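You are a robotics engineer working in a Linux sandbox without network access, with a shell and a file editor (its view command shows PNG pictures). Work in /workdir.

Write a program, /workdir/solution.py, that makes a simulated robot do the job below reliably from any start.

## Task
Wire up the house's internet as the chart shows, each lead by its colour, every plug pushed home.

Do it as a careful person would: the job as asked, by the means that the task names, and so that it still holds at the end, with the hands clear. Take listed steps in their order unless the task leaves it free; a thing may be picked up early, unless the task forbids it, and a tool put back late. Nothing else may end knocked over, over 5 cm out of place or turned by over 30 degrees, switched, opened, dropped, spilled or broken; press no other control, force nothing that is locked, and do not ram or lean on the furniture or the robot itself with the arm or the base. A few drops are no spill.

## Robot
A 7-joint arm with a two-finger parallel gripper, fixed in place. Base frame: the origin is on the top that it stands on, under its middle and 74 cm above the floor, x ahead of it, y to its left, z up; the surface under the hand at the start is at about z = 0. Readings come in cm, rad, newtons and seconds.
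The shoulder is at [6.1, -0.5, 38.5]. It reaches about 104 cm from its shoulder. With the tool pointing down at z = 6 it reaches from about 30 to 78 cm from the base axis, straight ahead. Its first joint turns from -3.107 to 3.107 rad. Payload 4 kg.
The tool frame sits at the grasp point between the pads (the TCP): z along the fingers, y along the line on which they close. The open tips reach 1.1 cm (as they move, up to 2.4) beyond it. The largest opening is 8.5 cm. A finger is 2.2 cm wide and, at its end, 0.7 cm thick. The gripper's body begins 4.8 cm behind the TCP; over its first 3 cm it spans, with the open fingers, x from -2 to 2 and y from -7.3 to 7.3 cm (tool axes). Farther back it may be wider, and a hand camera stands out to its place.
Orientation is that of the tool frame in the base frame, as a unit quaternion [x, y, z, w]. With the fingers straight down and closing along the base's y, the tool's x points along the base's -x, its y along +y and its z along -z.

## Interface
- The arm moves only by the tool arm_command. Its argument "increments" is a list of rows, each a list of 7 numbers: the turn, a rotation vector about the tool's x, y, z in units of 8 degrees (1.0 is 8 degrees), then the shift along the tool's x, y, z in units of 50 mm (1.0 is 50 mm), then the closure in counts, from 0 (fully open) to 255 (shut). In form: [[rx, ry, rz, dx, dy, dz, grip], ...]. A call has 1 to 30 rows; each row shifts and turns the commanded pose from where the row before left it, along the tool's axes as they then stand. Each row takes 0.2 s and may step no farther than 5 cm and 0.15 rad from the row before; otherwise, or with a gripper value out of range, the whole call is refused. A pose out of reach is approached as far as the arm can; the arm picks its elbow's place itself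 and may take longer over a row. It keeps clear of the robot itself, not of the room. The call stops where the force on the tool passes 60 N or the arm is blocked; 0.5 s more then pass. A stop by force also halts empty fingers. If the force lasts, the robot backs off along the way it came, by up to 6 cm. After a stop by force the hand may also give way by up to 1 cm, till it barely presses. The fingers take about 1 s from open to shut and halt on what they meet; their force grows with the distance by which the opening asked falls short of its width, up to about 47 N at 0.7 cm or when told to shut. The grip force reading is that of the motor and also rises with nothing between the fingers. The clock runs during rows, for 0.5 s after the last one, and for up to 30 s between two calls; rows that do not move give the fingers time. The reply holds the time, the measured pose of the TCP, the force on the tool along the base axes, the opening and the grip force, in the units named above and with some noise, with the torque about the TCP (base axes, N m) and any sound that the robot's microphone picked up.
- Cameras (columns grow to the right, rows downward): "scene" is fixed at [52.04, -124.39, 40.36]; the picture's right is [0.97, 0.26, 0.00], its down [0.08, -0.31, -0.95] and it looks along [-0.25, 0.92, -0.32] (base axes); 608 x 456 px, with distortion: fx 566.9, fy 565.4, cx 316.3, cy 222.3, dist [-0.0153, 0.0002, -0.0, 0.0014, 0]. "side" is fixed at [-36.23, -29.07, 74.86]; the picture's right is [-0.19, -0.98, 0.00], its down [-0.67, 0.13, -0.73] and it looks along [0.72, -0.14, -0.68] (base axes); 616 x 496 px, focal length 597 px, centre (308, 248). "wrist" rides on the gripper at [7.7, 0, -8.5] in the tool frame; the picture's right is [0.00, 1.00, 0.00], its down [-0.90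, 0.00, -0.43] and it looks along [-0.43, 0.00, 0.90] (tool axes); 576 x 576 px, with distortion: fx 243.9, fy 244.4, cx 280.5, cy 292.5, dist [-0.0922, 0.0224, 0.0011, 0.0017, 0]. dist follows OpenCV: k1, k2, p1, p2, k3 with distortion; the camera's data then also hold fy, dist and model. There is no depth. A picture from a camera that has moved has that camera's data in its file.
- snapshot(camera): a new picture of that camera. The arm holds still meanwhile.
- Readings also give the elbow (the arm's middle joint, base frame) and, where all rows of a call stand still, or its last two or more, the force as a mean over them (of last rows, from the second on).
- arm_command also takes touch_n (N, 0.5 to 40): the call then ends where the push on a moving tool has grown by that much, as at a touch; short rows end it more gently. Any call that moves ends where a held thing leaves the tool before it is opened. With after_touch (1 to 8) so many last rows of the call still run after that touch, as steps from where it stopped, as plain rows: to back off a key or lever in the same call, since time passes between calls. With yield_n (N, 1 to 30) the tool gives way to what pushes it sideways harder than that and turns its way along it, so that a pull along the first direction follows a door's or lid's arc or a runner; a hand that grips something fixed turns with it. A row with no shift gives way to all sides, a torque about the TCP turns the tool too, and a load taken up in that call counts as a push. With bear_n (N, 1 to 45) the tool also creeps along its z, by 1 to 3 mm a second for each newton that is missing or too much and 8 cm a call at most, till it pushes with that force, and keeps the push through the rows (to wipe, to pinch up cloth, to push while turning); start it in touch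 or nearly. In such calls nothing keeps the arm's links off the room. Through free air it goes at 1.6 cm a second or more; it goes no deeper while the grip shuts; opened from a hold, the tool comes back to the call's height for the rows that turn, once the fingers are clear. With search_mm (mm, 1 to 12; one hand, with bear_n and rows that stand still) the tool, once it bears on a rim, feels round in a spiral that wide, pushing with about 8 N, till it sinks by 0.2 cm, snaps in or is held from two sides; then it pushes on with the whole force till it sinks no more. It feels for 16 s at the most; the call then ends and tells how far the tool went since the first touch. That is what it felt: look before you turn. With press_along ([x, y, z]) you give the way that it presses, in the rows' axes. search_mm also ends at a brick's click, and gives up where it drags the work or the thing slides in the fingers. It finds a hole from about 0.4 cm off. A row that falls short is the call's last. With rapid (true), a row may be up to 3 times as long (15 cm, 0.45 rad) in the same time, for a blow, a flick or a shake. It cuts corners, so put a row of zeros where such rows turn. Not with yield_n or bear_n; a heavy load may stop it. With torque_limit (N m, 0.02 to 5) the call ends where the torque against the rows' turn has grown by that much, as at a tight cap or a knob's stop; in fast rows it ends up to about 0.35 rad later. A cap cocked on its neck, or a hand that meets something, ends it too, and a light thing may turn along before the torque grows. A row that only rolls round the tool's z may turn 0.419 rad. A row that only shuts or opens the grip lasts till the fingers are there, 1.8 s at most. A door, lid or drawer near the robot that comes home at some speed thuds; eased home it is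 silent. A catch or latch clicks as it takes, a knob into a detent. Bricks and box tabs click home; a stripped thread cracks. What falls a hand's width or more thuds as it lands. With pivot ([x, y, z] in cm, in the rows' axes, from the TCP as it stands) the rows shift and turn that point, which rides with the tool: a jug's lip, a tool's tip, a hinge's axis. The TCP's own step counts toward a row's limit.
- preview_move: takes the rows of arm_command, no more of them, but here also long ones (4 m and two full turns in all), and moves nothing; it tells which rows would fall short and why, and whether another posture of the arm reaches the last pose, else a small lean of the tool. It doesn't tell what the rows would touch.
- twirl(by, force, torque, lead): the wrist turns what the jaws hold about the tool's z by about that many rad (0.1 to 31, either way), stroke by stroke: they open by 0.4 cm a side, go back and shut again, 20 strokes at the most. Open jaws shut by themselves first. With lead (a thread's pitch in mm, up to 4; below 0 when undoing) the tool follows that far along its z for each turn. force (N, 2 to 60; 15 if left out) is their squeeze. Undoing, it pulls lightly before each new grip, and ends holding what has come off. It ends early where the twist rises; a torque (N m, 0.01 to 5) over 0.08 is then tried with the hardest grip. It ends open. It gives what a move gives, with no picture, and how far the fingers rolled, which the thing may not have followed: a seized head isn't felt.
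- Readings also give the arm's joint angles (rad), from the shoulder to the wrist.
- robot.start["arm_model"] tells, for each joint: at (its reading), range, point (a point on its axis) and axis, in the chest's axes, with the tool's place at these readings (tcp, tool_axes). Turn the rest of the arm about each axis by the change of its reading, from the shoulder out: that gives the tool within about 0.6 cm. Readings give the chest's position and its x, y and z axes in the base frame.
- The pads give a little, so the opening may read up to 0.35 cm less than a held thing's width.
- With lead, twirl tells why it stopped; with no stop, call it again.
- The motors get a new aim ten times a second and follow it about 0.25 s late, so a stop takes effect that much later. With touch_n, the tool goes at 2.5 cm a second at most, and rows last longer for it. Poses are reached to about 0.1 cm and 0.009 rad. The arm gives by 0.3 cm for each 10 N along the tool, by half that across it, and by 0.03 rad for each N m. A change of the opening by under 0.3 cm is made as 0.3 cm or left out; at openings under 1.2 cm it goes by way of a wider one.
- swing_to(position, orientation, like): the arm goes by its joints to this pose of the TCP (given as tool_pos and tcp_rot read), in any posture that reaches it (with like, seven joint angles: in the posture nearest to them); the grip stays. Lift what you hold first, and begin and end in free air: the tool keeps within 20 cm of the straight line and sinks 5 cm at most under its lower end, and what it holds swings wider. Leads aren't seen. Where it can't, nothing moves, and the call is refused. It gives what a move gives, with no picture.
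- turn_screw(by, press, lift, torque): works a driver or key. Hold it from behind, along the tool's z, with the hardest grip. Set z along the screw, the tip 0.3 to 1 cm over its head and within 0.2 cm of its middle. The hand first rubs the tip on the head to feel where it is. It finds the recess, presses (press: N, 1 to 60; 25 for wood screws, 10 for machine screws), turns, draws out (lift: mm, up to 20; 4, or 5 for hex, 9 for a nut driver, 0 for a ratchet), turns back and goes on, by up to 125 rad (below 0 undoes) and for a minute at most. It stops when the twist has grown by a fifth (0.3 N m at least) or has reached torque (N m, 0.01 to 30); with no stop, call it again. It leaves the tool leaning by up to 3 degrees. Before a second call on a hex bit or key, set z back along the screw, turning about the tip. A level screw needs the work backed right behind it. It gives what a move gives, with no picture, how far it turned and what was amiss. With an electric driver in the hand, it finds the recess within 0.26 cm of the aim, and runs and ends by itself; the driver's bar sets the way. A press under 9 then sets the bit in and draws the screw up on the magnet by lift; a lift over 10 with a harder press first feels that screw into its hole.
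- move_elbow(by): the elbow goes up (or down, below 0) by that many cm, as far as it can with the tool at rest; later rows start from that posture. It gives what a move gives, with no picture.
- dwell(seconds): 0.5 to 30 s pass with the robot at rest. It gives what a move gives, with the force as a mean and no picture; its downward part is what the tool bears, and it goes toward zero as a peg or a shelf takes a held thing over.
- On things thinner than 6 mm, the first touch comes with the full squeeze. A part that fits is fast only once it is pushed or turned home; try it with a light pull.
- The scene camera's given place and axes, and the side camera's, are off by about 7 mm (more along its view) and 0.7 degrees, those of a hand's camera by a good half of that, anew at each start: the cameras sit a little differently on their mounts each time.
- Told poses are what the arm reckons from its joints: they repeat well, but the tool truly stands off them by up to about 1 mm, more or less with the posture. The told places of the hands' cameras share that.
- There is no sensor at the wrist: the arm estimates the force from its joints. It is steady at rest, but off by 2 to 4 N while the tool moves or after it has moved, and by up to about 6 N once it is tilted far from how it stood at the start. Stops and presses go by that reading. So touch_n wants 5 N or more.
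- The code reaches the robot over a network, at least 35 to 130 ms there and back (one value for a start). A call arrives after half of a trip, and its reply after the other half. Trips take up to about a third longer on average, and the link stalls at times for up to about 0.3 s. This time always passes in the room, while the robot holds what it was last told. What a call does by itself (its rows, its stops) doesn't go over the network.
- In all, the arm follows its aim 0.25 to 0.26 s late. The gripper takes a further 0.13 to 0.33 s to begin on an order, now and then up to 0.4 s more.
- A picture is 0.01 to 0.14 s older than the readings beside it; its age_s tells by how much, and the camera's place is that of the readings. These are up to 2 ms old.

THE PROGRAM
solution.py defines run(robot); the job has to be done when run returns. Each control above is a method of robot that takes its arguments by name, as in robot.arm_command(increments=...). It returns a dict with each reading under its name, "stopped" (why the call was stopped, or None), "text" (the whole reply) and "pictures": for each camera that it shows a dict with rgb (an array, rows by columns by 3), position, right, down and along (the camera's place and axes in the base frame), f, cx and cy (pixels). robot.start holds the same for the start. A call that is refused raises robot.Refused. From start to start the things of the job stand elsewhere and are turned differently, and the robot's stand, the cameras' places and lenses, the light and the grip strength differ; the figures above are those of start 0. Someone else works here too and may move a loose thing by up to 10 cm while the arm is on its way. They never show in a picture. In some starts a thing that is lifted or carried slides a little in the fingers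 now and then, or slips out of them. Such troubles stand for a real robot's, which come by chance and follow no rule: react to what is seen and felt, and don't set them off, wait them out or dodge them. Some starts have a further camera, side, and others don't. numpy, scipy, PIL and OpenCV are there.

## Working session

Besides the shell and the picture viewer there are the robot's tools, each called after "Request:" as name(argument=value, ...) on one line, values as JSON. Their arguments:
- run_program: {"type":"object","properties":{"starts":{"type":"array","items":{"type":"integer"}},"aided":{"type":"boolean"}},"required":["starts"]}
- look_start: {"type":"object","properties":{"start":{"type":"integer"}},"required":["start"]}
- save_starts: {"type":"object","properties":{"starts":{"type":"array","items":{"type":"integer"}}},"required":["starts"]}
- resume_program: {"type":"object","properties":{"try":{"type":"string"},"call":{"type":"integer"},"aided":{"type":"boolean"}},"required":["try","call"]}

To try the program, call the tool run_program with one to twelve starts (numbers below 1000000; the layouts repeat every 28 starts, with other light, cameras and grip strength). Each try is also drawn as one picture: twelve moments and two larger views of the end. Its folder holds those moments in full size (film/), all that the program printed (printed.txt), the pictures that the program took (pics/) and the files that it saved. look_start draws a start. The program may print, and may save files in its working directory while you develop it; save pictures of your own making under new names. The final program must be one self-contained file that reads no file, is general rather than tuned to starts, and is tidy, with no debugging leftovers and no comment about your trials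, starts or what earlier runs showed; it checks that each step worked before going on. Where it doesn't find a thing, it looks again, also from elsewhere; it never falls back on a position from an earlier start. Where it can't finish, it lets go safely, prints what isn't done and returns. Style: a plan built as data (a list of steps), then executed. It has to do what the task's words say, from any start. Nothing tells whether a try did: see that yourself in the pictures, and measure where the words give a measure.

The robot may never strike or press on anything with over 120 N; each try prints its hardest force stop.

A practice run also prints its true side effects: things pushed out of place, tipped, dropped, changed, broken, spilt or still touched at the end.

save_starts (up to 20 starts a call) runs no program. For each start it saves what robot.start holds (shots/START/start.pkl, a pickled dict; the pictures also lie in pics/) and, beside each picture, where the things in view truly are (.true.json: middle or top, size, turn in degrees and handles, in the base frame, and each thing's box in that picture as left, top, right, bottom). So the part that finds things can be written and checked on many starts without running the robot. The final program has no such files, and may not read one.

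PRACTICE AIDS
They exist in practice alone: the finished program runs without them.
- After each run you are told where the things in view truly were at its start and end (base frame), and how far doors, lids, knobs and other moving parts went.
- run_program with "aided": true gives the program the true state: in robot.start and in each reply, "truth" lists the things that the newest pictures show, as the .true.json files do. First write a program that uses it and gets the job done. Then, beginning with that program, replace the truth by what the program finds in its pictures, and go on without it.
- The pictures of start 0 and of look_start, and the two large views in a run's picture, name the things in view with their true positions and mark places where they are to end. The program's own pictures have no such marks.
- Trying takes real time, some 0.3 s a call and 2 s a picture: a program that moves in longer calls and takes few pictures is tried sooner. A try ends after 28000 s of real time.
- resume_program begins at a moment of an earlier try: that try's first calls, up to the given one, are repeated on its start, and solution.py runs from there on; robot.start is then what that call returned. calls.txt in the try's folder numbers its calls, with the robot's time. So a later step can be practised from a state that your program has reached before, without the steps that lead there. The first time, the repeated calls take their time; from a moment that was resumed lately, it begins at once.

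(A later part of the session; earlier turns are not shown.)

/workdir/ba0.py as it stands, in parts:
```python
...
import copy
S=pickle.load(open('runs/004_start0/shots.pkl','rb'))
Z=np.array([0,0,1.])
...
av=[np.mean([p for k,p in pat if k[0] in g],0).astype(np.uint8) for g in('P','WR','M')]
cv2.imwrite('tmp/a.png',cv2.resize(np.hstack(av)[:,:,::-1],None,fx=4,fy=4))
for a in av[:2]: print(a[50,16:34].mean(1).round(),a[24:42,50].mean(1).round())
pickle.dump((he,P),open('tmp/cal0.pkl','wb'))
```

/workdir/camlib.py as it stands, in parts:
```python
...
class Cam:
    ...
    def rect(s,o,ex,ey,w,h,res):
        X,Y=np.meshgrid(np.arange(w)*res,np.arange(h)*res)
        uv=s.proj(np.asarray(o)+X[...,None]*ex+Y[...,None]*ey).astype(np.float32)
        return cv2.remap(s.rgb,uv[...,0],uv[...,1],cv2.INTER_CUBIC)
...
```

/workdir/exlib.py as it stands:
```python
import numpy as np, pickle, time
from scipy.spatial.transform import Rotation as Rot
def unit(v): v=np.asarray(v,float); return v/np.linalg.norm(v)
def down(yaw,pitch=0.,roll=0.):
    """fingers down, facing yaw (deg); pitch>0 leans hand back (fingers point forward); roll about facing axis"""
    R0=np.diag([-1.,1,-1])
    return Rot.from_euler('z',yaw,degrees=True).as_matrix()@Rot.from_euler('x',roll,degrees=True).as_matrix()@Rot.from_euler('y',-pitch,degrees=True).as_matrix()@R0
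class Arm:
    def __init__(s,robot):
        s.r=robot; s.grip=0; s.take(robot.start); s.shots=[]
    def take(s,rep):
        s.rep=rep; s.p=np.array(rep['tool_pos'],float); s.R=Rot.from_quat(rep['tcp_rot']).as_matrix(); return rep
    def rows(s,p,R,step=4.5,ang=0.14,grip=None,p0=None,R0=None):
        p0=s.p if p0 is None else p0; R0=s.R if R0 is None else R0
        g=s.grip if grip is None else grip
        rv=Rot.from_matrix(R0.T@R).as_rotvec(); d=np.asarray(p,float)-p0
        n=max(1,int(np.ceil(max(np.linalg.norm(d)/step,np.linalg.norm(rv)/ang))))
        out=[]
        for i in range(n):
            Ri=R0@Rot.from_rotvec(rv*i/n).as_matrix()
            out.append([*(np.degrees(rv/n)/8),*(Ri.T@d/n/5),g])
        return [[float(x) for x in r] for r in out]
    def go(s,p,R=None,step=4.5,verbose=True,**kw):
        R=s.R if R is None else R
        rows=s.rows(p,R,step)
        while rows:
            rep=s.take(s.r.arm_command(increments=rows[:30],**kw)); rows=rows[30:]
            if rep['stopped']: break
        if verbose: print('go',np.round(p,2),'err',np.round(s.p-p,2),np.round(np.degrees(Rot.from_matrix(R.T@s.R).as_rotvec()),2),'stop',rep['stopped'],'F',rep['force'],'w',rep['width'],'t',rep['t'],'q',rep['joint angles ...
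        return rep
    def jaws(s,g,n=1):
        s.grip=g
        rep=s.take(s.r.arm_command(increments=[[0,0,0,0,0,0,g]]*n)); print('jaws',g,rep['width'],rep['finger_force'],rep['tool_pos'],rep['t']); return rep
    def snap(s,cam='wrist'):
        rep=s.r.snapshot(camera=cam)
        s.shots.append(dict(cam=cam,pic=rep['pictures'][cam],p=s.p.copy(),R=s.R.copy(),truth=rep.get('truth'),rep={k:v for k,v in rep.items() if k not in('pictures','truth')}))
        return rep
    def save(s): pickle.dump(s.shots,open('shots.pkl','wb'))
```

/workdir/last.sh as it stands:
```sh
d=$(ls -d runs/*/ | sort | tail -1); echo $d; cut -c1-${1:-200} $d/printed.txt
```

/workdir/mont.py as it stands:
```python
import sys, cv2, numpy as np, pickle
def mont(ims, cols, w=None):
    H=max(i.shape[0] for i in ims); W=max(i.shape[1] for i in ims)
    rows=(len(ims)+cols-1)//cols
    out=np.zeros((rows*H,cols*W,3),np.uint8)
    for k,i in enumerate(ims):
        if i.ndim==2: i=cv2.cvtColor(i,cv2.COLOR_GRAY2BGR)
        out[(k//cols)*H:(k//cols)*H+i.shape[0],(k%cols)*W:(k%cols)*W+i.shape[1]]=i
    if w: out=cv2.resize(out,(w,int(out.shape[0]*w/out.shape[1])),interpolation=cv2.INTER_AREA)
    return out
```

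```bash
cd /workdir; sh last.sh 130; cat > shots.py <<'EOF'
from mont import *
import glob
d=sorted(glob.glob('runs/*/'))[-1] if sys.argv[1]=='-' else glob.glob('runs/'+sys.argv[1]+'*')[0]
S=pickle.load(open(d+'/shots.pkl','rb'))
idx=eval(sys.argv[2]); x0,y0,x1,y1,z,cols=eval(sys.argv[3]) if len(sys.argv)>3 else (0,0,576,576,1,3)
ims=[]
for i in idx:
    if i>=len(S): continue
    im=cv2.resize(np.ascontiguousarray(S[i]['pic']['rgb'][y0:y1,x0:x1,::-1]),None,fx=z,fy=z,interpolation=cv2.INTER_CUBIC if z>=1 else cv2.INTER_AREA)
    cv2.putText(im,str(i),(5,20),0,.7,(255,0,255),2); ims.append(im)
cv2.imwrite('tmp/a.png',mont(ims,cols))
EOF
python3 shots.py - "range(12)" "200,260,360,440,2.4,4"
```

```text
runs/005_start0/
go [ 34.8 -29.9  35. ] err [0.08 0.03 0.04] [-0.02 -0.26  0.08] stop None F [0.0, 2.2, -0.7] w 8.53 t 2.7 q [-0.48, 0.318, 0.44, 1
go [ 34.3  -30.32   7.65] err [-0.1  -0.08 -0.04] [-0.1   0.2  -0.03] stop None F [-0.1, 1.2, 0.3] w 3.15 t 4.8 q [-0.86, 0.81, 0.
go [ 34.3  -30.32   2.65] err [0.02 0.05 0.09] [ 0.13 -0.09 -0.05] stop None F [-1.9, 1.1, 1.2] w 3.15 t 7.4 q [-0.922, 0.929, 0.0
jaws 255 1.6 47.0 [34.3, -30.28, 2.62] 9.1
go [ 34.3  -30.32   5.65] err [-0.02  0.04  0.07] [ 0.12  0.27 -0.05] stop None F [-0.4, -0.1, 0.4] w 1.6 t 9.9 q [-0.895, 0.853, 
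    [34.8, -29.9, 3.8] [1.6, 1.4, 5.1] -50.0 90 [3.1, 4.5]
    [40.0, -36.0, 0.7] [1.6, 1.4, 5.1] -50.0 90 [0.0, 1.4]
go [ 38.45 -33.81   5.4 ] err [-0.02 -0.02  0.01] [-0.17  0.24  0.07] stop None F [-1.9, 1.6, 1.1] w 1.6 t 11.8 q [-0.827, 0.918, 
    [38.9, -33.4, 3.5] [1.6, 1.4, 5.1] -45.0 90 [2.8, 4.2]
    [39.9, -36.1, 0.7] [1.6, 1.4, 5.1] -41.0 90 [0.0, 1.4]
go [ 39.23 -33.03   5.4 ] err [ 0.12 -0.01  0.04] [ 0.04 -0.29  0.  ] stop None F [-1.6, 1.0, -0.2] w 1.6 t 13.4 q [-0.812, 0.916,
    [39.8, -32.6, 3.5] [1.6, 1.4, 5.1] -45.0 90 [2.8, 4.2]
    [40.0, -36.1, 0.7] [1.6, 1.4, 5.1] -37.0 90 [0.0, 1.4]
0 [ 0.03 -0.2   0.03] [-1.5 -0.5  0.3] None 1.6 []
1 [0.05 0.03 0.02] [-1.5 -0.2  0. ] None 1.6 []
2 [ 0.03  0.25 -0.07] [-2.1 -1.  -1.9] None 1.6 []
    [40.1, -32.2, 3.4] [1.6, 1.4, 5.1] -45.0 90 [2.7, 4.1]
    [40.1, -36.1, 0.7] [1.6, 1.4, 5.1] -35.0 90 [0.0, 1.4]
3 [ 0.03  0.29 -0.07] [-2.5 -3.2 -2. ] None 1.6 []
4 [ 0.    0.34 -0.06] [-2.3 -4.8 -2.3] None 1.6 []
5 [ 0.    0.42 -0.04] [-3.7 -7.6 -1.6] None 1.6 []
    [40.2, -32.0, 3.4] [1.6, 1.4, 5.1] -45.0 90 [2.7, 4.1]
    [40.1, -36.0, 0.7] [1.6, 1.4, 5.1] -34.0 90 [0.0, 1.4]
6 [ 0.    0.53 -0.07] [-3.4 -8.8 -1.7] None 1.6 []
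7 [-0.    0.54 -0.06] [ -4.3 -10.8  -1.4] None 1.6 []
8 [-0.02  0.77 -0.02] [ -3.  -10.6  -1.5] None 1.6 []
    [40.5, -31.8, 3.4] [1.6, 1.4, 5.1] -45.0 89 [2.7, 4.2]
    [40.2, -36.0, 0.7] [1.6, 1.4, 5.1] -33.0 90 [0.0, 1.4]
9 [-0.03  0.77 -0.02] [ -3.3 -12.4  -1.3] None 1.6 []
10 [-0.    0.84 -0.03] [ -3.7 -14.6  -0.9] None 1.6 []
11 [-0.01  0.85 -0.02] [ -3.6 -17.   -0.8] None 1.6 []
    [40.5, -31.7, 3.5] [1.6, 1.4, 5.1] -45.0 89 [2.7, 4.2]
    [40.2, -36.0, 0.7] [1.6, 1.4, 5.1] -32.0 90 [0.0, 1.4]
t: 27.8
tool_pos: [40.1, -32.14, 5.38]
tcp_rot: [-0.378, 0.923, 0.031, 0.072]
force: [-14.6, -9.5, -0.8]
mean force: [-14.63, -9.54, -0.77]
wrist_torque: [-0.2, 0.26, 0.03]
width: 1.6
finger_force: 46.9
joint angles: [-0.761, 0.913, 0.155, 1.784, -0.574, 0.534, -0.998]
elbow: [29.82, -23.39, 64.1]
joints allow a turn about the tool's z of: [2.443, -5.585]
chest position: [0.01, -0.0, 38.47]
chest axes: [[1.0, 0.0, 0.0], [0.0, 1.0, 0.0], [0.0, 0.0, 1.0]]
    [40.5, -31.7, 3.5] [1.6, 1.4, 5.1] -45.0 89 [2.7, 4.2]
    [40.2, -36.0, 0.7] [1.6, 1.4, 5.1] -32.0 90 [0.0, 1.4]
jaws 185 2.35 0.0 [40.11, -32.15, 5.38] 29.6
go [ 40.11 -32.15  10.38] err [0.84 0.79 0.06] [-0.12 -1.02 -0.5 ] stop None F [0.6, 0.1, 0.4] w 2.35 t 30.7 q [-0.721, 0.81, 0.19
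    [40.5, -31.8, 3.5] [1.6, 1.4, 5.1] -45.0 89 [2.7, 4.2]
    [40.2, -36.0, 0.7] [1.6, 1.4, 5.1] -32.0 90 [0.0, 1.4]
go [ 37.41 -34.9   10.44] err [ 0.06 -0.02 -0.01] [ 0.32 -0.21 -0.14] stop None F [-2.8, 2.3, -0.1] w 2.35 t 31.9 q [-1.157, 0.922
```

View /workdir/tmp/a.png

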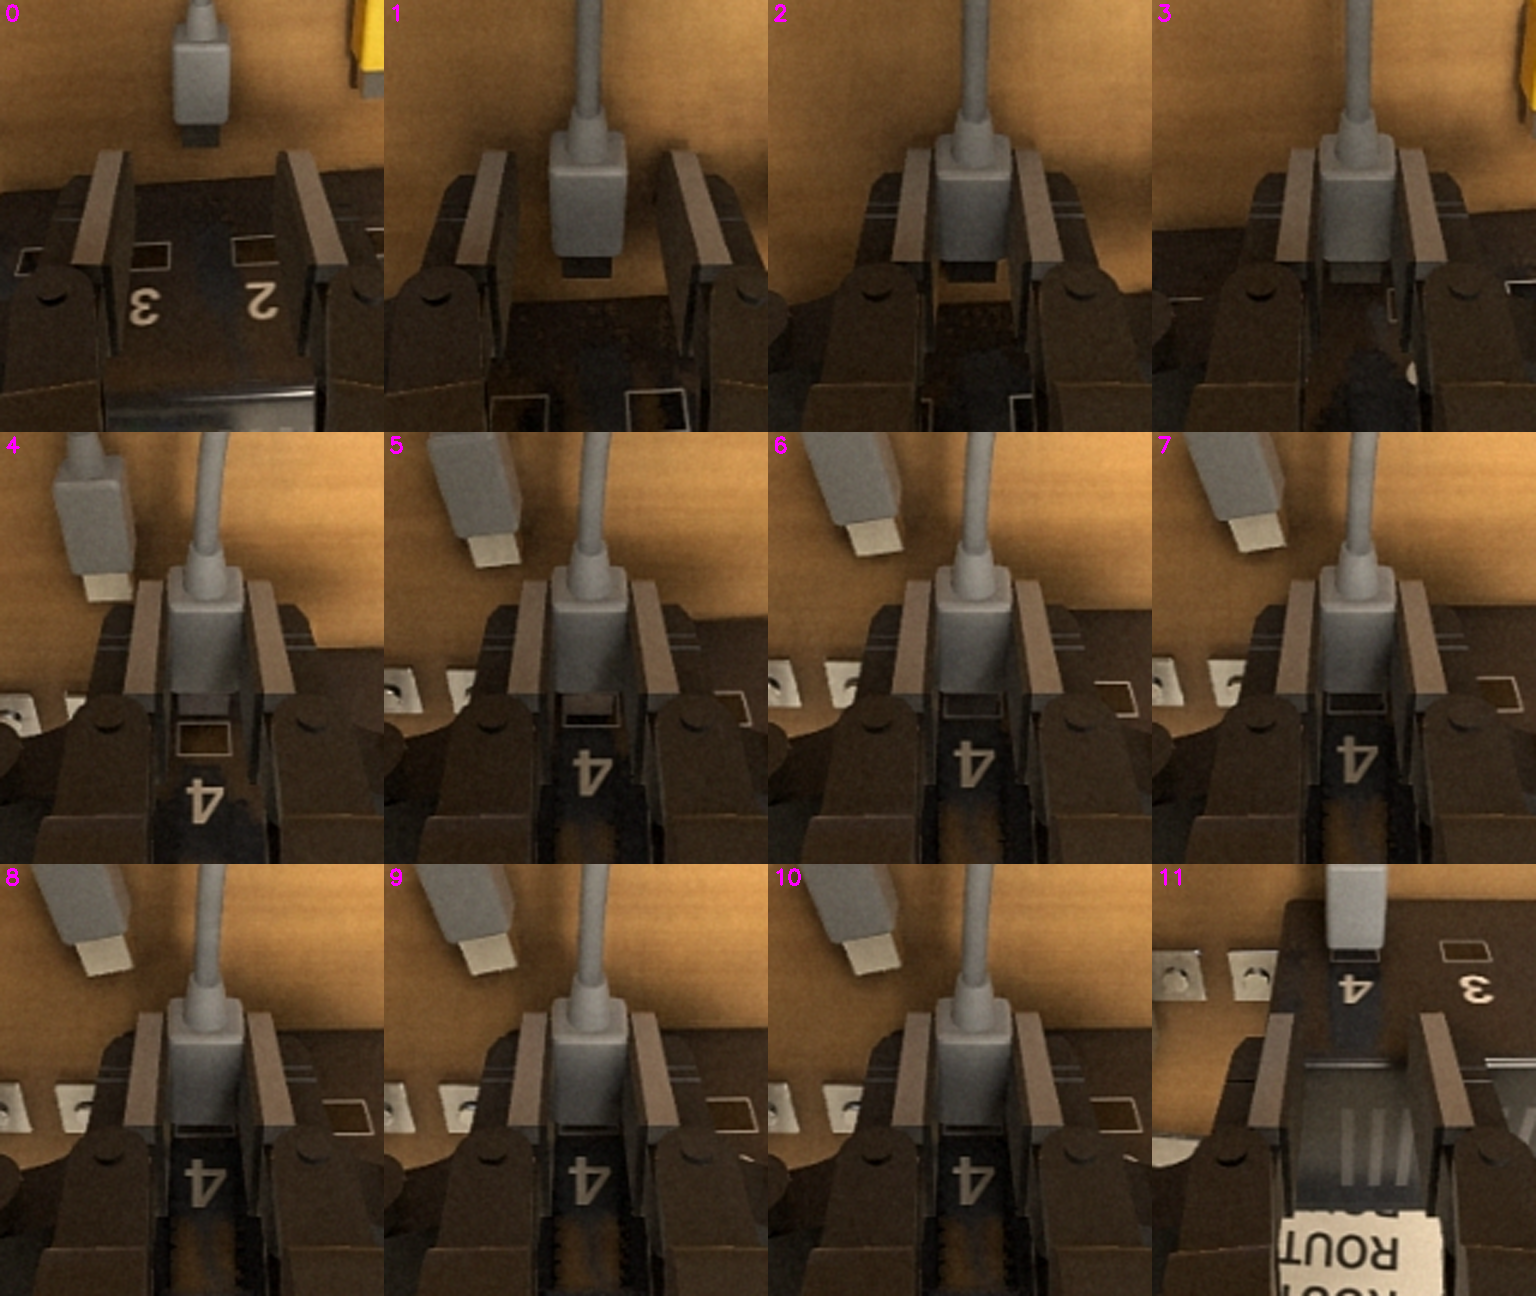

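```bash
cd /workdir; python3 - <<'EOF'
s=open('exlib.py').read()
s=s.replace("import numpy as np, pickle, time","import numpy as np, pickle, time\n_L=open('log.txt','w')\ndef print(*a): _L.write(' '.join(map(str,a))+'\\n'); _L.flush()")
s=s.replace("s.take(robot.start); s.shots=[]","s.take(robot.start); s.shots=[]; s.cp=s.p.copy(); s.cR=s.R.copy()")
s=s.replace("p0=s.p if p0 is None else p0; R0=s.R if R0 is None else R0","p0=s.cp if p0 is None else p0; R0=s.cR if R0 is None else R0")
s=s.replace("R=s.R if R is None else R","R=s.cR if R is None else R")
s=s.replace("            if rep['stopped']: break\n","            if rep['stopped']: break\n        s.cp,s.cR=(s.p.copy(),s.R.copy()) if rep['stopped'] else (np.array(p,float),R)\n")
s=s.replace(",'q',rep['joint angles'],list(rep.get('pictures',{})))",",extra(rep))")
s+='''
KEYS=('t','tool_pos','tcp_rot','force','mean force','wrist_torque','width','finger_force','joint angles','elbow','chest position','chest axes',"joints allow a turn about the tool's z of")
def extra(rep): return [l for l in rep['text'].split('\\n') if l.split(':')[0] not in KEYS]
Z=np.array([0,0,1.])
def dirn(y): return np.array([np.cos(np.radians(y)),np.sin(np.radians(y)),0])
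def tr(rep,col):
    print('   ',[(t['centre'],t['yaw'],t['tilt'],t['foot_top_z']) for t in rep['truth'] if t['name']==col+' plug'])
'''
open('exlib.py','w').write(s)
EOF
cat > last.sh <<'EOF'
d=$(ls -d runs/*/ | sort | tail -1); echo $d; cut -c1-${1:-200} $d/log.txt
EOF
cat > body.py <<'EOF'
def run(robot):
    a=Arm(robot)
    n=dirn(45.); u=np.array([n[1],-n[0],0])
    P1=np.array([48.95,-37.66,3.45]); S=P1-10.15*u
    c=np.array([34.8,-29.9,0.7]); y=40; d=dirn(y); pit=10
    a.go(np.array([34.8,-29.9,35]),down(45))
    a.grip=160
    R=down(y,pit); off=-d*0.65+Z*1.95   # TCP from plug centre
    a.go(c+off+Z*5,R)
    a.go(c+off,R)
    a.jaws(255)
    a.go(c+off+Z*3,R)
    R=down(45,pit); off=-n*0.65+Z*1.95
    c=S-n*(2.55+1.5)
    a.go(c+off,R)
    def st(tag,rep):
        F=np.array(rep['force']); q=a.p-off+n*2.55-S; qc=a.cp-off+n*2.55-S
        print(tag,'cmd',np.round([qc@u,qc@n,qc[2]],2),'at',np.round([q@u,q@n,q[2]],2),'F',np.round([F@u,F@n,F[2]],1),'rot',np.round(np.degrees(Rot.from_matrix(a.cR.T@a.R).as_rotvec()),1),rep['stopped'],rep['width'],extra(rep))
    c=S-n*2.55
    for k in np.arange(0,5.1,.4):
        rep=a.go(c+off+n*k,verbose=False); st(k,rep)
        if -np.array(rep['force'])@n>46 or rep['stopped']: break
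    tr(a.snap(),'grey')
    for k in np.arange(k,-3.1,-.5):
        rep=a.go(c+off+n*k,verbose=False); st(k,rep)
        if rep['stopped']: break
    tr(a.snap(),'grey')
    a.save()
EOF
cat exlib.py body.py > solution.py
```

```text
(no output)
```

Request:
run_program(starts=[0], aided=true)

```text
start 0: the program ran to its end; ended at 34 s after 37 calls; force stops 0; side effects: net grey lead a is still touched; picture: runs/006_start0/film.png
truly, at the start (base frame, cm): yellow lead middle [18.8, -32.9, 0.4]; yellow plug middle [24.4, -21.6, 0.7], turned -43.0 degrees; yellow plug middle [30.0, -27.3, 0.7], turned -45.0 degrees; blue lead middle [41.8, -57.8, 0.4]; blue plug middle [41.3, -45.6, 0.7], turned -12.0 degrees; blue plug middle [49.2, -47.3, 0.7], turned -12.0 degrees; green lead middle [13.0, -29.9, 0.5]; green plug middle [20.3, -19.6, 0.7], turned -54.0 degrees; green plug middle [25.0, -26.1, 0.7], turned -53.0 degrees; red lead middle [45.7, -69.9, 0.4]; red plug middle [47.8, -57.5, 0.7], turned -28.0 degrees; red plug middle [54.9, -61.3, 0.7], turned -28.0 degrees; grey lead middle [28.3, -40.7, 0.4]; grey plug middle [34.8, -29.9, 0.7], turned -50.0 degrees; grey plug middle [40.0, -36.0, 0.7], turned -50.0 degrees; wiring chart middle [61.5, -17.1, 13.3], turned -52.0 degrees
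truly, at the end (base frame, cm): yellow lead middle [18.8, -32.9, 0.4]; yellow plug middle [24.4, -21.6, 0.7], turned -43.0 degrees; yellow plug middle [30.0, -27.3, 0.7], turned -45.0 degrees; blue lead middle [41.8, -57.8, 0.4]; blue plug middle [41.3, -45.6, 0.7], turned -12.0 degrees; blue plug middle [49.2, -47.3, 0.7], turned -12.0 degrees; green lead middle [13.0, -29.9, 0.5]; green plug middle [20.3, -19.6, 0.7], turned -54.0 degrees; green plug middle [25.0, -26.1, 0.7], turned -53.0 degrees; red lead middle [45.7, -69.9, 0.4]; red plug middle [47.8, -57.5, 0.7], turned -28.0 degrees; red plug middle [54.9, -61.3, 0.7], turned -28.0 degrees; grey lead middle [32.0, -44.0, 1.0]; grey plug middle [38.0, -34.3, 3.4], turned -45.0 degrees; grey plug middle [41.4, -35.8, 0.7], turned -35.0 degrees; wiring chart middle [61.5, -17.1, 13.3], turned -52.0 degrees
```

```bash
cd /workdir; sh last.sh 220
```

```text
runs/006_start0/
go [ 34.8 -29.9  35. ] err [0.08 0.03 0.04] [-0.02 -0.26  0.08] stop None F [0.0, 2.2, -0.7] w 8.53 t 2.7 []
go [ 34.3  -30.32   7.65] err [ 0.06 -0.   -0.02] [-0.33 -0.14  0.1 ] stop None F [0.3, 0.5, 0.9] w 3.15 t 4.9 []
go [ 34.3  -30.32   2.65] err [0.09 0.03 0.02] [-0.16  0.05  0.09] stop None F [-1.4, 1.2, 1.3] w 3.15 t 6.0 []
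jaws 255 1.6 46.1 [34.3, -30.31, 2.7] 8.1
go [ 34.3  -30.32   5.65] err [-0.01 -0.06  0.06] [-0.12 -0.06  0.08] stop None F [0.1, 1.4, 0.0] w 1.6 t 8.9 []
go [ 38.45 -33.81   5.4 ] err [ 0.07 -0.   -0.01] [-0.15 -0.12  0.07] stop None F [0.5, 0.2, 0.1] w 1.6 t 9.9 []
0.0 cmd [0. 0. 0.] at [-0.   -0.07 -0.03] F [-1.1  0.6  0.5] rot [-0.1 -0.1  0.2] None 1.6 []
0.4 cmd [-0.   0.4  0. ] at [-0.    0.34 -0.04] F [-2.3 -2.   1. ] rot [-0.1 -0.1  0.2] None 1.6 []
0.8 cmd [-0.   0.8  0. ] at [-0.02  0.44  0.  ] F [-3.  -6.   1.6] rot [-0.   0.2  0.3] None 1.6 []
1.2000000000000002 cmd [-0.   1.2  0. ] at [-0.02  0.64  0.01] F [-2.5 -7.3 -0.2] rot [-0.2  0.3  0.4] None 1.6 []
1.6 cmd [-0.   1.6  0. ] at [-0.    0.87  0.01] F [ -3.2 -11.1   1.5] rot [-0.   0.5  0.5] None 1.6 []
2.0 cmd [-0.  2.  0.] at [-0.02  0.97  0.04] F [ -4.5 -15.1   2.4] rot [-0.1  0.8  0.6] None 1.6 []
2.4000000000000004 cmd [0.  2.4 0. ] at [-0.03  1.04  0.02] F [ -4.9 -19.4   2.6] rot [-0.1  1.1  0.7] None 1.6 []
2.8000000000000003 cmd [0.  2.8 0. ] at [-0.03  1.09  0.03] F [ -5.4 -22.8   2.8] rot [-0.   1.3  0.8] None 1.6 []
3.2 cmd [0.  3.2 0. ] at [-0.01  1.5   0.03] F [ -5.7 -23.6   2.1] rot [-0.1  1.3  0.6] None 1.6 ['heard: snap']
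3.6 cmd [0.  3.6 0. ] at [-0.01  1.5   0.03] F [ -5.9 -27.9   2.7] rot [0.1 1.3 0.7] None 1.6 []
4.0 cmd [-0.  4.  0.] at [-0.01  1.51  0.04] F [ -7.  -33.7   3.3] rot [-0.1  1.6  0.7] None 1.6 []
4.4 cmd [-0.   4.4  0. ] at [0.   1.52 0.05] F [ -7.1 -38.3   3.3] rot [-0.   1.9  0.8] None 1.6 []
4.800000000000001 cmd [-0.   4.8  0. ] at [0.   1.55 0.05] F [ -8.3 -43.6   3.8] rot [-0.2  2.5  0.9] None 1.6 []
    [([40.9, -31.4, 3.5], -45.0, 88, [2.7, 4.2]), ([40.5, -35.8, 0.7], -32.0, 90, [0.0, 1.4])]
4.800000000000001 cmd [-0.   4.8  0. ] at [-0.    1.56  0.04] F [ -8.3 -43.6   3.7] rot [-0.2  2.5  0.9] None 1.6 []
4.300000000000001 cmd [-0.   4.3  0. ] at [0.   1.55 0.03] F [ -7.5 -36.3   3.2] rot [-0.1  2.1  0.9] None 1.6 []
3.8000000000000007 cmd [-0.   3.8  0. ] at [-0.    1.55  0.02] F [ -6.3 -30.6   2.6] rot [-0.1  1.7  0.8] None 1.6 []
3.3000000000000007 cmd [-0.   3.3  0. ] at [0.   1.54 0.  ] F [ -5.2 -24.7   2.1] rot [-0.1  1.4  0.8] None 1.6 []
2.8000000000000007 cmd [0.  2.8 0. ] at [ 0.    1.52 -0.01] F [ -4.7 -17.3   1.6] rot [-0.1  1.   0.6] None 1.6 []
2.3000000000000007 cmd [-0.   2.3  0. ] at [ 0.01  1.52 -0.02] F [ -3.5 -11.7   1.1] rot [-0.   0.8  0.4] None 1.6 []
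1.8000000000000007 cmd [-0.   1.8  0. ] at [-0.    1.52 -0.04] F [-3.7 -5.7  0.8] rot [-0.   0.5  0.3] None 1.6 []
1.3000000000000007 cmd [-0.   1.3  0. ] at [-0.01  1.5  -0.05] F [-0.9  2.5 -2.5] rot [-0.1  0.   0.2] None 1.6 []
0.8000000000000007 cmd [-0.   0.8  0. ] at [ 0.    1.47 -0.08] F [-1.1  8.4 -2.9] rot [-0.1 -0.5  0. ] None 1.6 []
0.3000000000000007 cmd [-0.   0.3  0. ] at [ 0.02  1.45 -0.09] F [ 0.2 13.5 -3.3] rot [-0.1 -0.8 -0.2] None 1.6 []
-0.1999999999999993 cmd [ 0.  -0.2  0. ] at [-0.01  1.31 -0.11] F [ 0.4 17.1 -3.6] rot [-0.2 -1.3 -0.4] None 1.6 []
-0.6999999999999993 cmd [ 0.  -0.7  0. ] at [ 0.   -0.82  0.  ] F [-1.9 -0.9 -0.9] rot [-0.  -0.1  0.2] None 1.6 ['heard: pop']
-1.1999999999999993 cmd [ 0.  -1.2  0. ] at [ 0.07 -1.17  0.08] F [-2.6 -0.1 -0.9] rot [-0.  -0.1  0.2] None 1.6 []
-1.6999999999999993 cmd [ 0.  -1.7  0. ] at [ 0.02 -1.71  0.05] F [-1.7  0.1 -0.9] rot [-0.1 -0.2  0.2] None 1.6 []
-2.1999999999999993 cmd [-0.  -2.2  0. ] at [ 0.05 -2.19  0.04] F [-2.2  0.6 -1.4] rot [-0.1 -0.2  0.2] None 1.6 []
-2.6999999999999993 cmd [-0.  -2.7  0. ] at [ 0.01 -2.68  0.01] F [-2.4 -0.  -1.9] rot [-0.1 -0.2  0.2] None 1.6 []
    [([38.0, -34.3, 3.4], -45.0, 91, [2.7, 4.2]), ([41.4, -35.8, 0.7], -35.0, 90, [0.0, 1.4])]
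```

```bash
cd /workdir; python3 - <<'EOF'
s=open('body.py').read()
i=s.index("    c=S-n*2.55\n")
s=s[:i]+'''    R0=R; nose=R0.T@(-off+n*2.55)
    for du,dz,roll,yaw,pitch in [(.1,0,0,0,0),(.2,0,0,0,0),(.3,0,0,0,0),(-.1,0,0,0,0),(-.2,0,0,0,0),(0,.1,0,0,0),(0,.2,0,0,0),(0,-.1,0,0,0),(0,-.2,0,0,0),(0,-.3,0,0,0),(0,0,4,0,0),(0,0,8,0,0),(0,0,12,0,0),(0,0,16,0,0),(0,0,22,0,0),(0,0,0,4,0),(0,0,0,8,0),(0,0,0,0,-4),(0,0,0,0,-8),(0,0,0,0,5),(0,0,0,0,10)]:
        R=Rot.from_rotvec(np.radians(n*-roll+Z*yaw+u*pitch)).as_matrix()@R0
        off=-R@nose+n*2.55
        c=S-n*2.55+u*du+Z*dz
        print(du,dz,roll,yaw,pitch)
        a.go(c+off-n*.6,R,verbose=False)
        rep=a.go(c+off+n*1.6,step=.25,verbose=False); st('  ',rep)
        if (a.p-c-off)@n>.3:
            rep=a.go(c+off+n*4.2,step=.25,verbose=False); st('  ',rep)
        rep=a.go(c+off-n*1.6,step=.5,verbose=False)
        t=[t for t in a.snap()['truth'] if t['name']=='grey plug' and t['centre'][2]>2][0]
        print('      ',extra(rep),np.round(a.R.T@(np.array(t['centre'])-a.p),2),t['tilt'])
    a.save()
'''
open('body.py','w').write(s)
EOF
cat exlib.py body.py > solution.py
```

```text
(no output)
```

Request:
run_program(starts=[0], aided=true)

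```text
start 0: the program ran to its end; ended at 163 s after 101 calls; force stops 0; side effects: net grey lead a is still touched; picture: runs/007_start0/film.png
truly, at the start (base frame, cm): yellow lead middle [18.8, -32.9, 0.4]; yellow plug middle [24.4, -21.6, 0.7], turned -43.0 degrees; yellow plug middle [30.0, -27.3, 0.7], turned -45.0 degrees; blue lead middle [41.8, -57.8, 0.4]; blue plug middle [41.3, -45.6, 0.7], turned -12.0 degrees; blue plug middle [49.2, -47.3, 0.7], turned -12.0 degrees; green lead middle [13.0, -29.9, 0.5]; green plug middle [20.3, -19.6, 0.7], turned -54.0 degrees; green plug middle [25.0, -26.1, 0.7], turned -53.0 degrees; red lead middle [45.7, -69.9, 0.4]; red plug middle [47.8, -57.5, 0.7], turned -28.0 degrees; red plug middle [54.9, -61.3, 0.7], turned -28.0 degrees; grey lead middle [28.3, -40.7, 0.4]; grey plug middle [34.8, -29.9, 0.7], turned -50.0 degrees; grey plug middle [40.0, -36.0, 0.7], turned -50.0 degrees; wiring chart middle [61.5, -17.1, 13.3], turned -52.0 degrees
truly, at the end (base frame, cm): yellow lead middle [18.8, -32.9, 0.4]; yellow plug middle [24.4, -21.6, 0.7], turned -43.0 degrees; yellow plug middle [30.0, -27.3, 0.7], turned -45.0 degrees; blue lead middle [41.8, -57.8, 0.4]; blue plug middle [41.3, -45.6, 0.7], turned -12.0 degrees; blue plug middle [49.2, -47.3, 0.7], turned -12.0 degrees; green lead middle [13.0, -29.9, 0.5]; green plug middle [20.3, -19.6, 0.7], turned -54.0 degrees; green plug middle [25.0, -26.1, 0.7], turned -53.0 degrees; red lead middle [45.7, -69.9, 0.4]; red plug middle [47.8, -57.5, 0.7], turned -28.0 degrees; red plug middle [54.9, -61.3, 0.7], turned -28.0 degrees; grey lead middle [33.8, -43.9, 0.6]; grey plug middle [38.8, -33.5, 3.1], turned -45.0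 degrees; grey plug middle [44.0, -36.1, 0.7], turned -36.0 degrees; wiring chart middle [61.5, -17.1, 13.3], turned -52.0 degrees
```

```bash
cd /workdir; sh last.sh 220 | tail -n +8 | sed 's/cmd.*at /at /; s/None 1.6//'
```

```text
0.1 0 0 0 0
   at [-0.01  0.85 -0.01] F [ -4.5 -11.2   1.5] rot [-0.1  0.5  0.4]  []
   at [-0.03  1.48  0.06] F [ -8.3 -36.1   4.4] rot [-0.2  1.8  0.7]  ['heard: snap']
       ['heard: pop'] [-0.1   0.01  2.13] 94
0.2 0 0 0 0
   at [0.17 0.17 0.03] F [ -4.9 -15.6   1.8] rot [-0.   1.   0.9]  []
       [] [-0.18 -0.05  2.08] 94
0.3 0 0 0 0
   at [0.34 0.19 0.03] F [ -3.3 -16.3  -0.5] rot [0.2 1.1 0.9]  []
       [] [-0.17  0.05  2.07] 93
-0.1 0 0 0 0
   at [-0.05  0.84 -0.02] F [-1.7 -8.9 -2.2] rot [0.1 0.7 0.3]  []
   at [-0.05  1.5   0.05] F [ -5.8 -33.2   0.4] rot [0.2 2.4 0.7]  ['heard: snap']
       [] [1.68 0.01 1.73] 91
-0.2 0 0 0 0
   at [-0.19  0.14  0.03] F [ -1.8 -15.    0.3] rot [-0.   1.2  0.3]  []
       [] [-0.22  0.01  2.11] 91
0 0.1 0 0 0
   at [-0.01  0.85  0.01] F [-0.1 -8.  -2.2] rot [0.1 0.8 0.3]  []
   at [-0.02  1.49  0.11] F [ -5.4 -32.1   0.2] rot [0.  2.  0.6]  ['heard: snap']
       ['heard: pop'] [-0.26  0.01  2.11] 91
0 0.2 0 0 0
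   at [0.01 0.84 0.11] F [-0.8 -6.5 -0.9] rot [0.1 0.8 0.2]  []
   at [-0.03  1.48  0.14] F [ -5.3 -32.   -0.1] rot [-0.1  1.9  0.5]  ['heard: snap']
       ['heard: pop'] [-0.11  0.01  2.15] 90
0 -0.1 0 0 0
   at [0.   0.79 0.04] F [-3.5 -6.4  2.8] rot [0.  0.4 0.2]  []
   at [0.01 1.49 0.09] F [ -8.6 -30.3   7.1] rot [-0.   1.5  0.5]  ['heard: snap']
       ['heard: pop'] [-0.2   0.02  2.11] 91
0 -0.2 0 0 0
   at [ 0.05  0.3  -0.15] F [ -3.5 -10.5   3.2] rot [-0.   0.8  0.2]  []
   at [-0.03  1.5   0.06] F [ -7.4 -30.8   8.4] rot [0.  1.7 0.5]  ['heard: snap']
       [] [-0.21  0.    2.1 ] 93
0 -0.3 0 0 0
   at [ 0.07  0.2  -0.26] F [ -3.8 -10.9   1.7] rot [-0.   0.8  0.2]  []
       [] [-0.24 -0.03  2.08] 92
0 0 4 0 0
   at [-0.02  0.36 -0.02] F [-3.8 -7.6  0.1] rot [-0.   0.5  0.1]  []
   at [-0.07  0.48  0.08] F [ -9.3 -40.    4. ] rot [-0.   2.8  1.2]  []
       [] [-0.19 -0.06  2.15] 92
0 0 8 0 0
   at [-0.05  0.34 -0.02] F [-3.1 -7.2  0.1] rot [-0.   0.7  0.1]  []
   at [-0.06  0.43  0.09] F [ -9.3 -39.5   4.1] rot [-0.1  2.7  1. ]  []
       [] [-0.19 -0.02  2.17] 92
0 0 12 0 0
   at [-0.03  0.31 -0.04] F [-5.7 -8.1  0.7] rot [-0.2  0.4  0.1]  []
   at [-0.05  0.4   0.08] F [-11.6 -39.9   3. ] rot [-0.   2.8  1.1]  []
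       [] [-0.12 -0.03  2.03] 92
0 0 16 0 0
   at [ 0.04  0.24 -0.12] F [-3.3 -6.9  0.3] rot [-0.1  0.5  0.2]  []
       [] [-0.19 -0.08  2.1 ] 92
0 0 22 0 0
   at [ 0.01  0.24 -0.08] F [-2.1 -7.   2.1] rot [-0.1  0.6  0.3]  []
       [] [-0.11 -0.02  2.07] 92
0 0 0 4 0
   at [-0.02  0.41 -0.06] F [-4.2 -4.5 -0.4] rot [0.1 0.2 0.1]  []
   at [-0.12  1.19  0.03] F [ -9.3 -29.1   3.9] rot [0.1 1.7 1.1]  []
       [] [-0.26 -0.04  2.12] 93
0 0 0 8 0
   at [-0.28  0.96 -0.02] F [-8.3  1.3  2.6] rot [-0.1 -0.6  1.7] None 1.73 []
   at [-0.28  1.06  0.02] F [-11.9 -30.    6.3] rot [-0.   1.5  2.8] 8 []
       [] [-0.93 -0.08  2.27] 92
0 0 0 0 -4
   at [-0.02  0.07 -0.07] F [-3.3 -8.3  2.3] rot [-0.1  0.5  0.1]  []
       [] [-0.96  0.01  2.2 ] 89
0 0 0 0 -8
   at [-0.01  0.01 -0.06] F [ -3.8 -12.2   5.1] rot [-0.3  0.5  0.2]  []
       [] [-0.92 -0.    2.23] 85
0 0 0 0 5
   at [-0.01 -0.21 -0.11] F [ -4.  -12.7  -2. ] rot [-0.2  0.8  0.3]  []
       [] [-0.91 -0.04  2.22] 98
0 0 0 0 10
   at [-0.02 -0.16 -0.04] F [ -2.8 -12.8  -1.7] rot [0.1 0.9 0.3]  []
       [] [-0.92 -0.09  2.19] 101
```

```bash
cd /workdir; cat > tex0.py <<'EOF'
from mont import *
from camlib import *
from scipy.spatial.transform import Rotation as Rot
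he,P=pickle.load(open('tmp/cal0.pkl','rb'))
S=pickle.load(open('runs/004_start0/shots.pkl','rb'))+pickle.load(open('runs/003_start0/shots.pkl','rb'))[:3]
Z=np.array([0,0,1.]);n=np.array([1,1,0])/2**.5;u=np.array([n[1],-n[0],0])
O=np.array([48.95,-37.66,0])
gm=np.full((576,576),255,np.uint8)
cv2.fillPoly(gm,[np.array([(0,440),(70,400),(120,395),(175,330),(205,330),(205,400),(180,440),(200,480),(230,455),(355,455),(385,480),(400,440),(365,380),(365,330),(400,330),(460,395),(500,400),(576,460),(576,576),(0,576)])],0)
def cam(s):
    c=Cam(s['pic']); c.c=c.c+c.A@he[:3]; c.A=c.A@Rot.from_rotvec(he[3:]).as_matrix(); return c
res=.04
def mos(S,o,ex,ey,w,h,pw):
    acc=0;W=0
    X,Y=np.meshgrid(np.arange(w)*res,np.arange(h)*res);Q=o+X[...,None]*ex+Y[...,None]*ey
    for s in S:
        c=cam(s); im=c.rect(o,ex,ey,w,h,res).astype(float); c.rgb=gm; m=(c.rect(o,ex,ey,w,h,res)>250)&(((Q-c.c)@c.A[:,2])/np.linalg.norm(Q-c.c,axis=2)>.6)
        wt=m/np.linalg.norm(Q-c.c,axis=2)**pw; acc=acc+im*wt[...,None];W=W+wt
    return (acc/(W[...,None]+1e-30)).astype(np.uint8)
F=mos(S[:17],O-44*u+Z*10,u,-Z,1650,275,10)
ims=[F]
for z in (7.5,8.0): ims.append(mos(S[17:],O-44*u+Z*z+n*9,u,-n,1650,275,4))
im=np.vstack(ims)[:,:,::-1].copy()
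for k in range(0,66,2): cv2.line(im,(int(k/res),0),(int(k/res),10),(0,0,255)); cv2.putText(im,str(k-44),(int(k/res)-10,22),0,.4,(0,0,255))
for k in range(11): cv2.line(im,(0,int(k/res)),(10,int(k/res)),(0,0,255)); cv2.putText(im,str(10-k),(12,int(k/res)+4),0,.4,(0,0,255))
cv2.imwrite('tmp/a.png',im); np.save('tmp/face.npy',F)
EOF
python3 tex0.py
```

```text
(no output)
```

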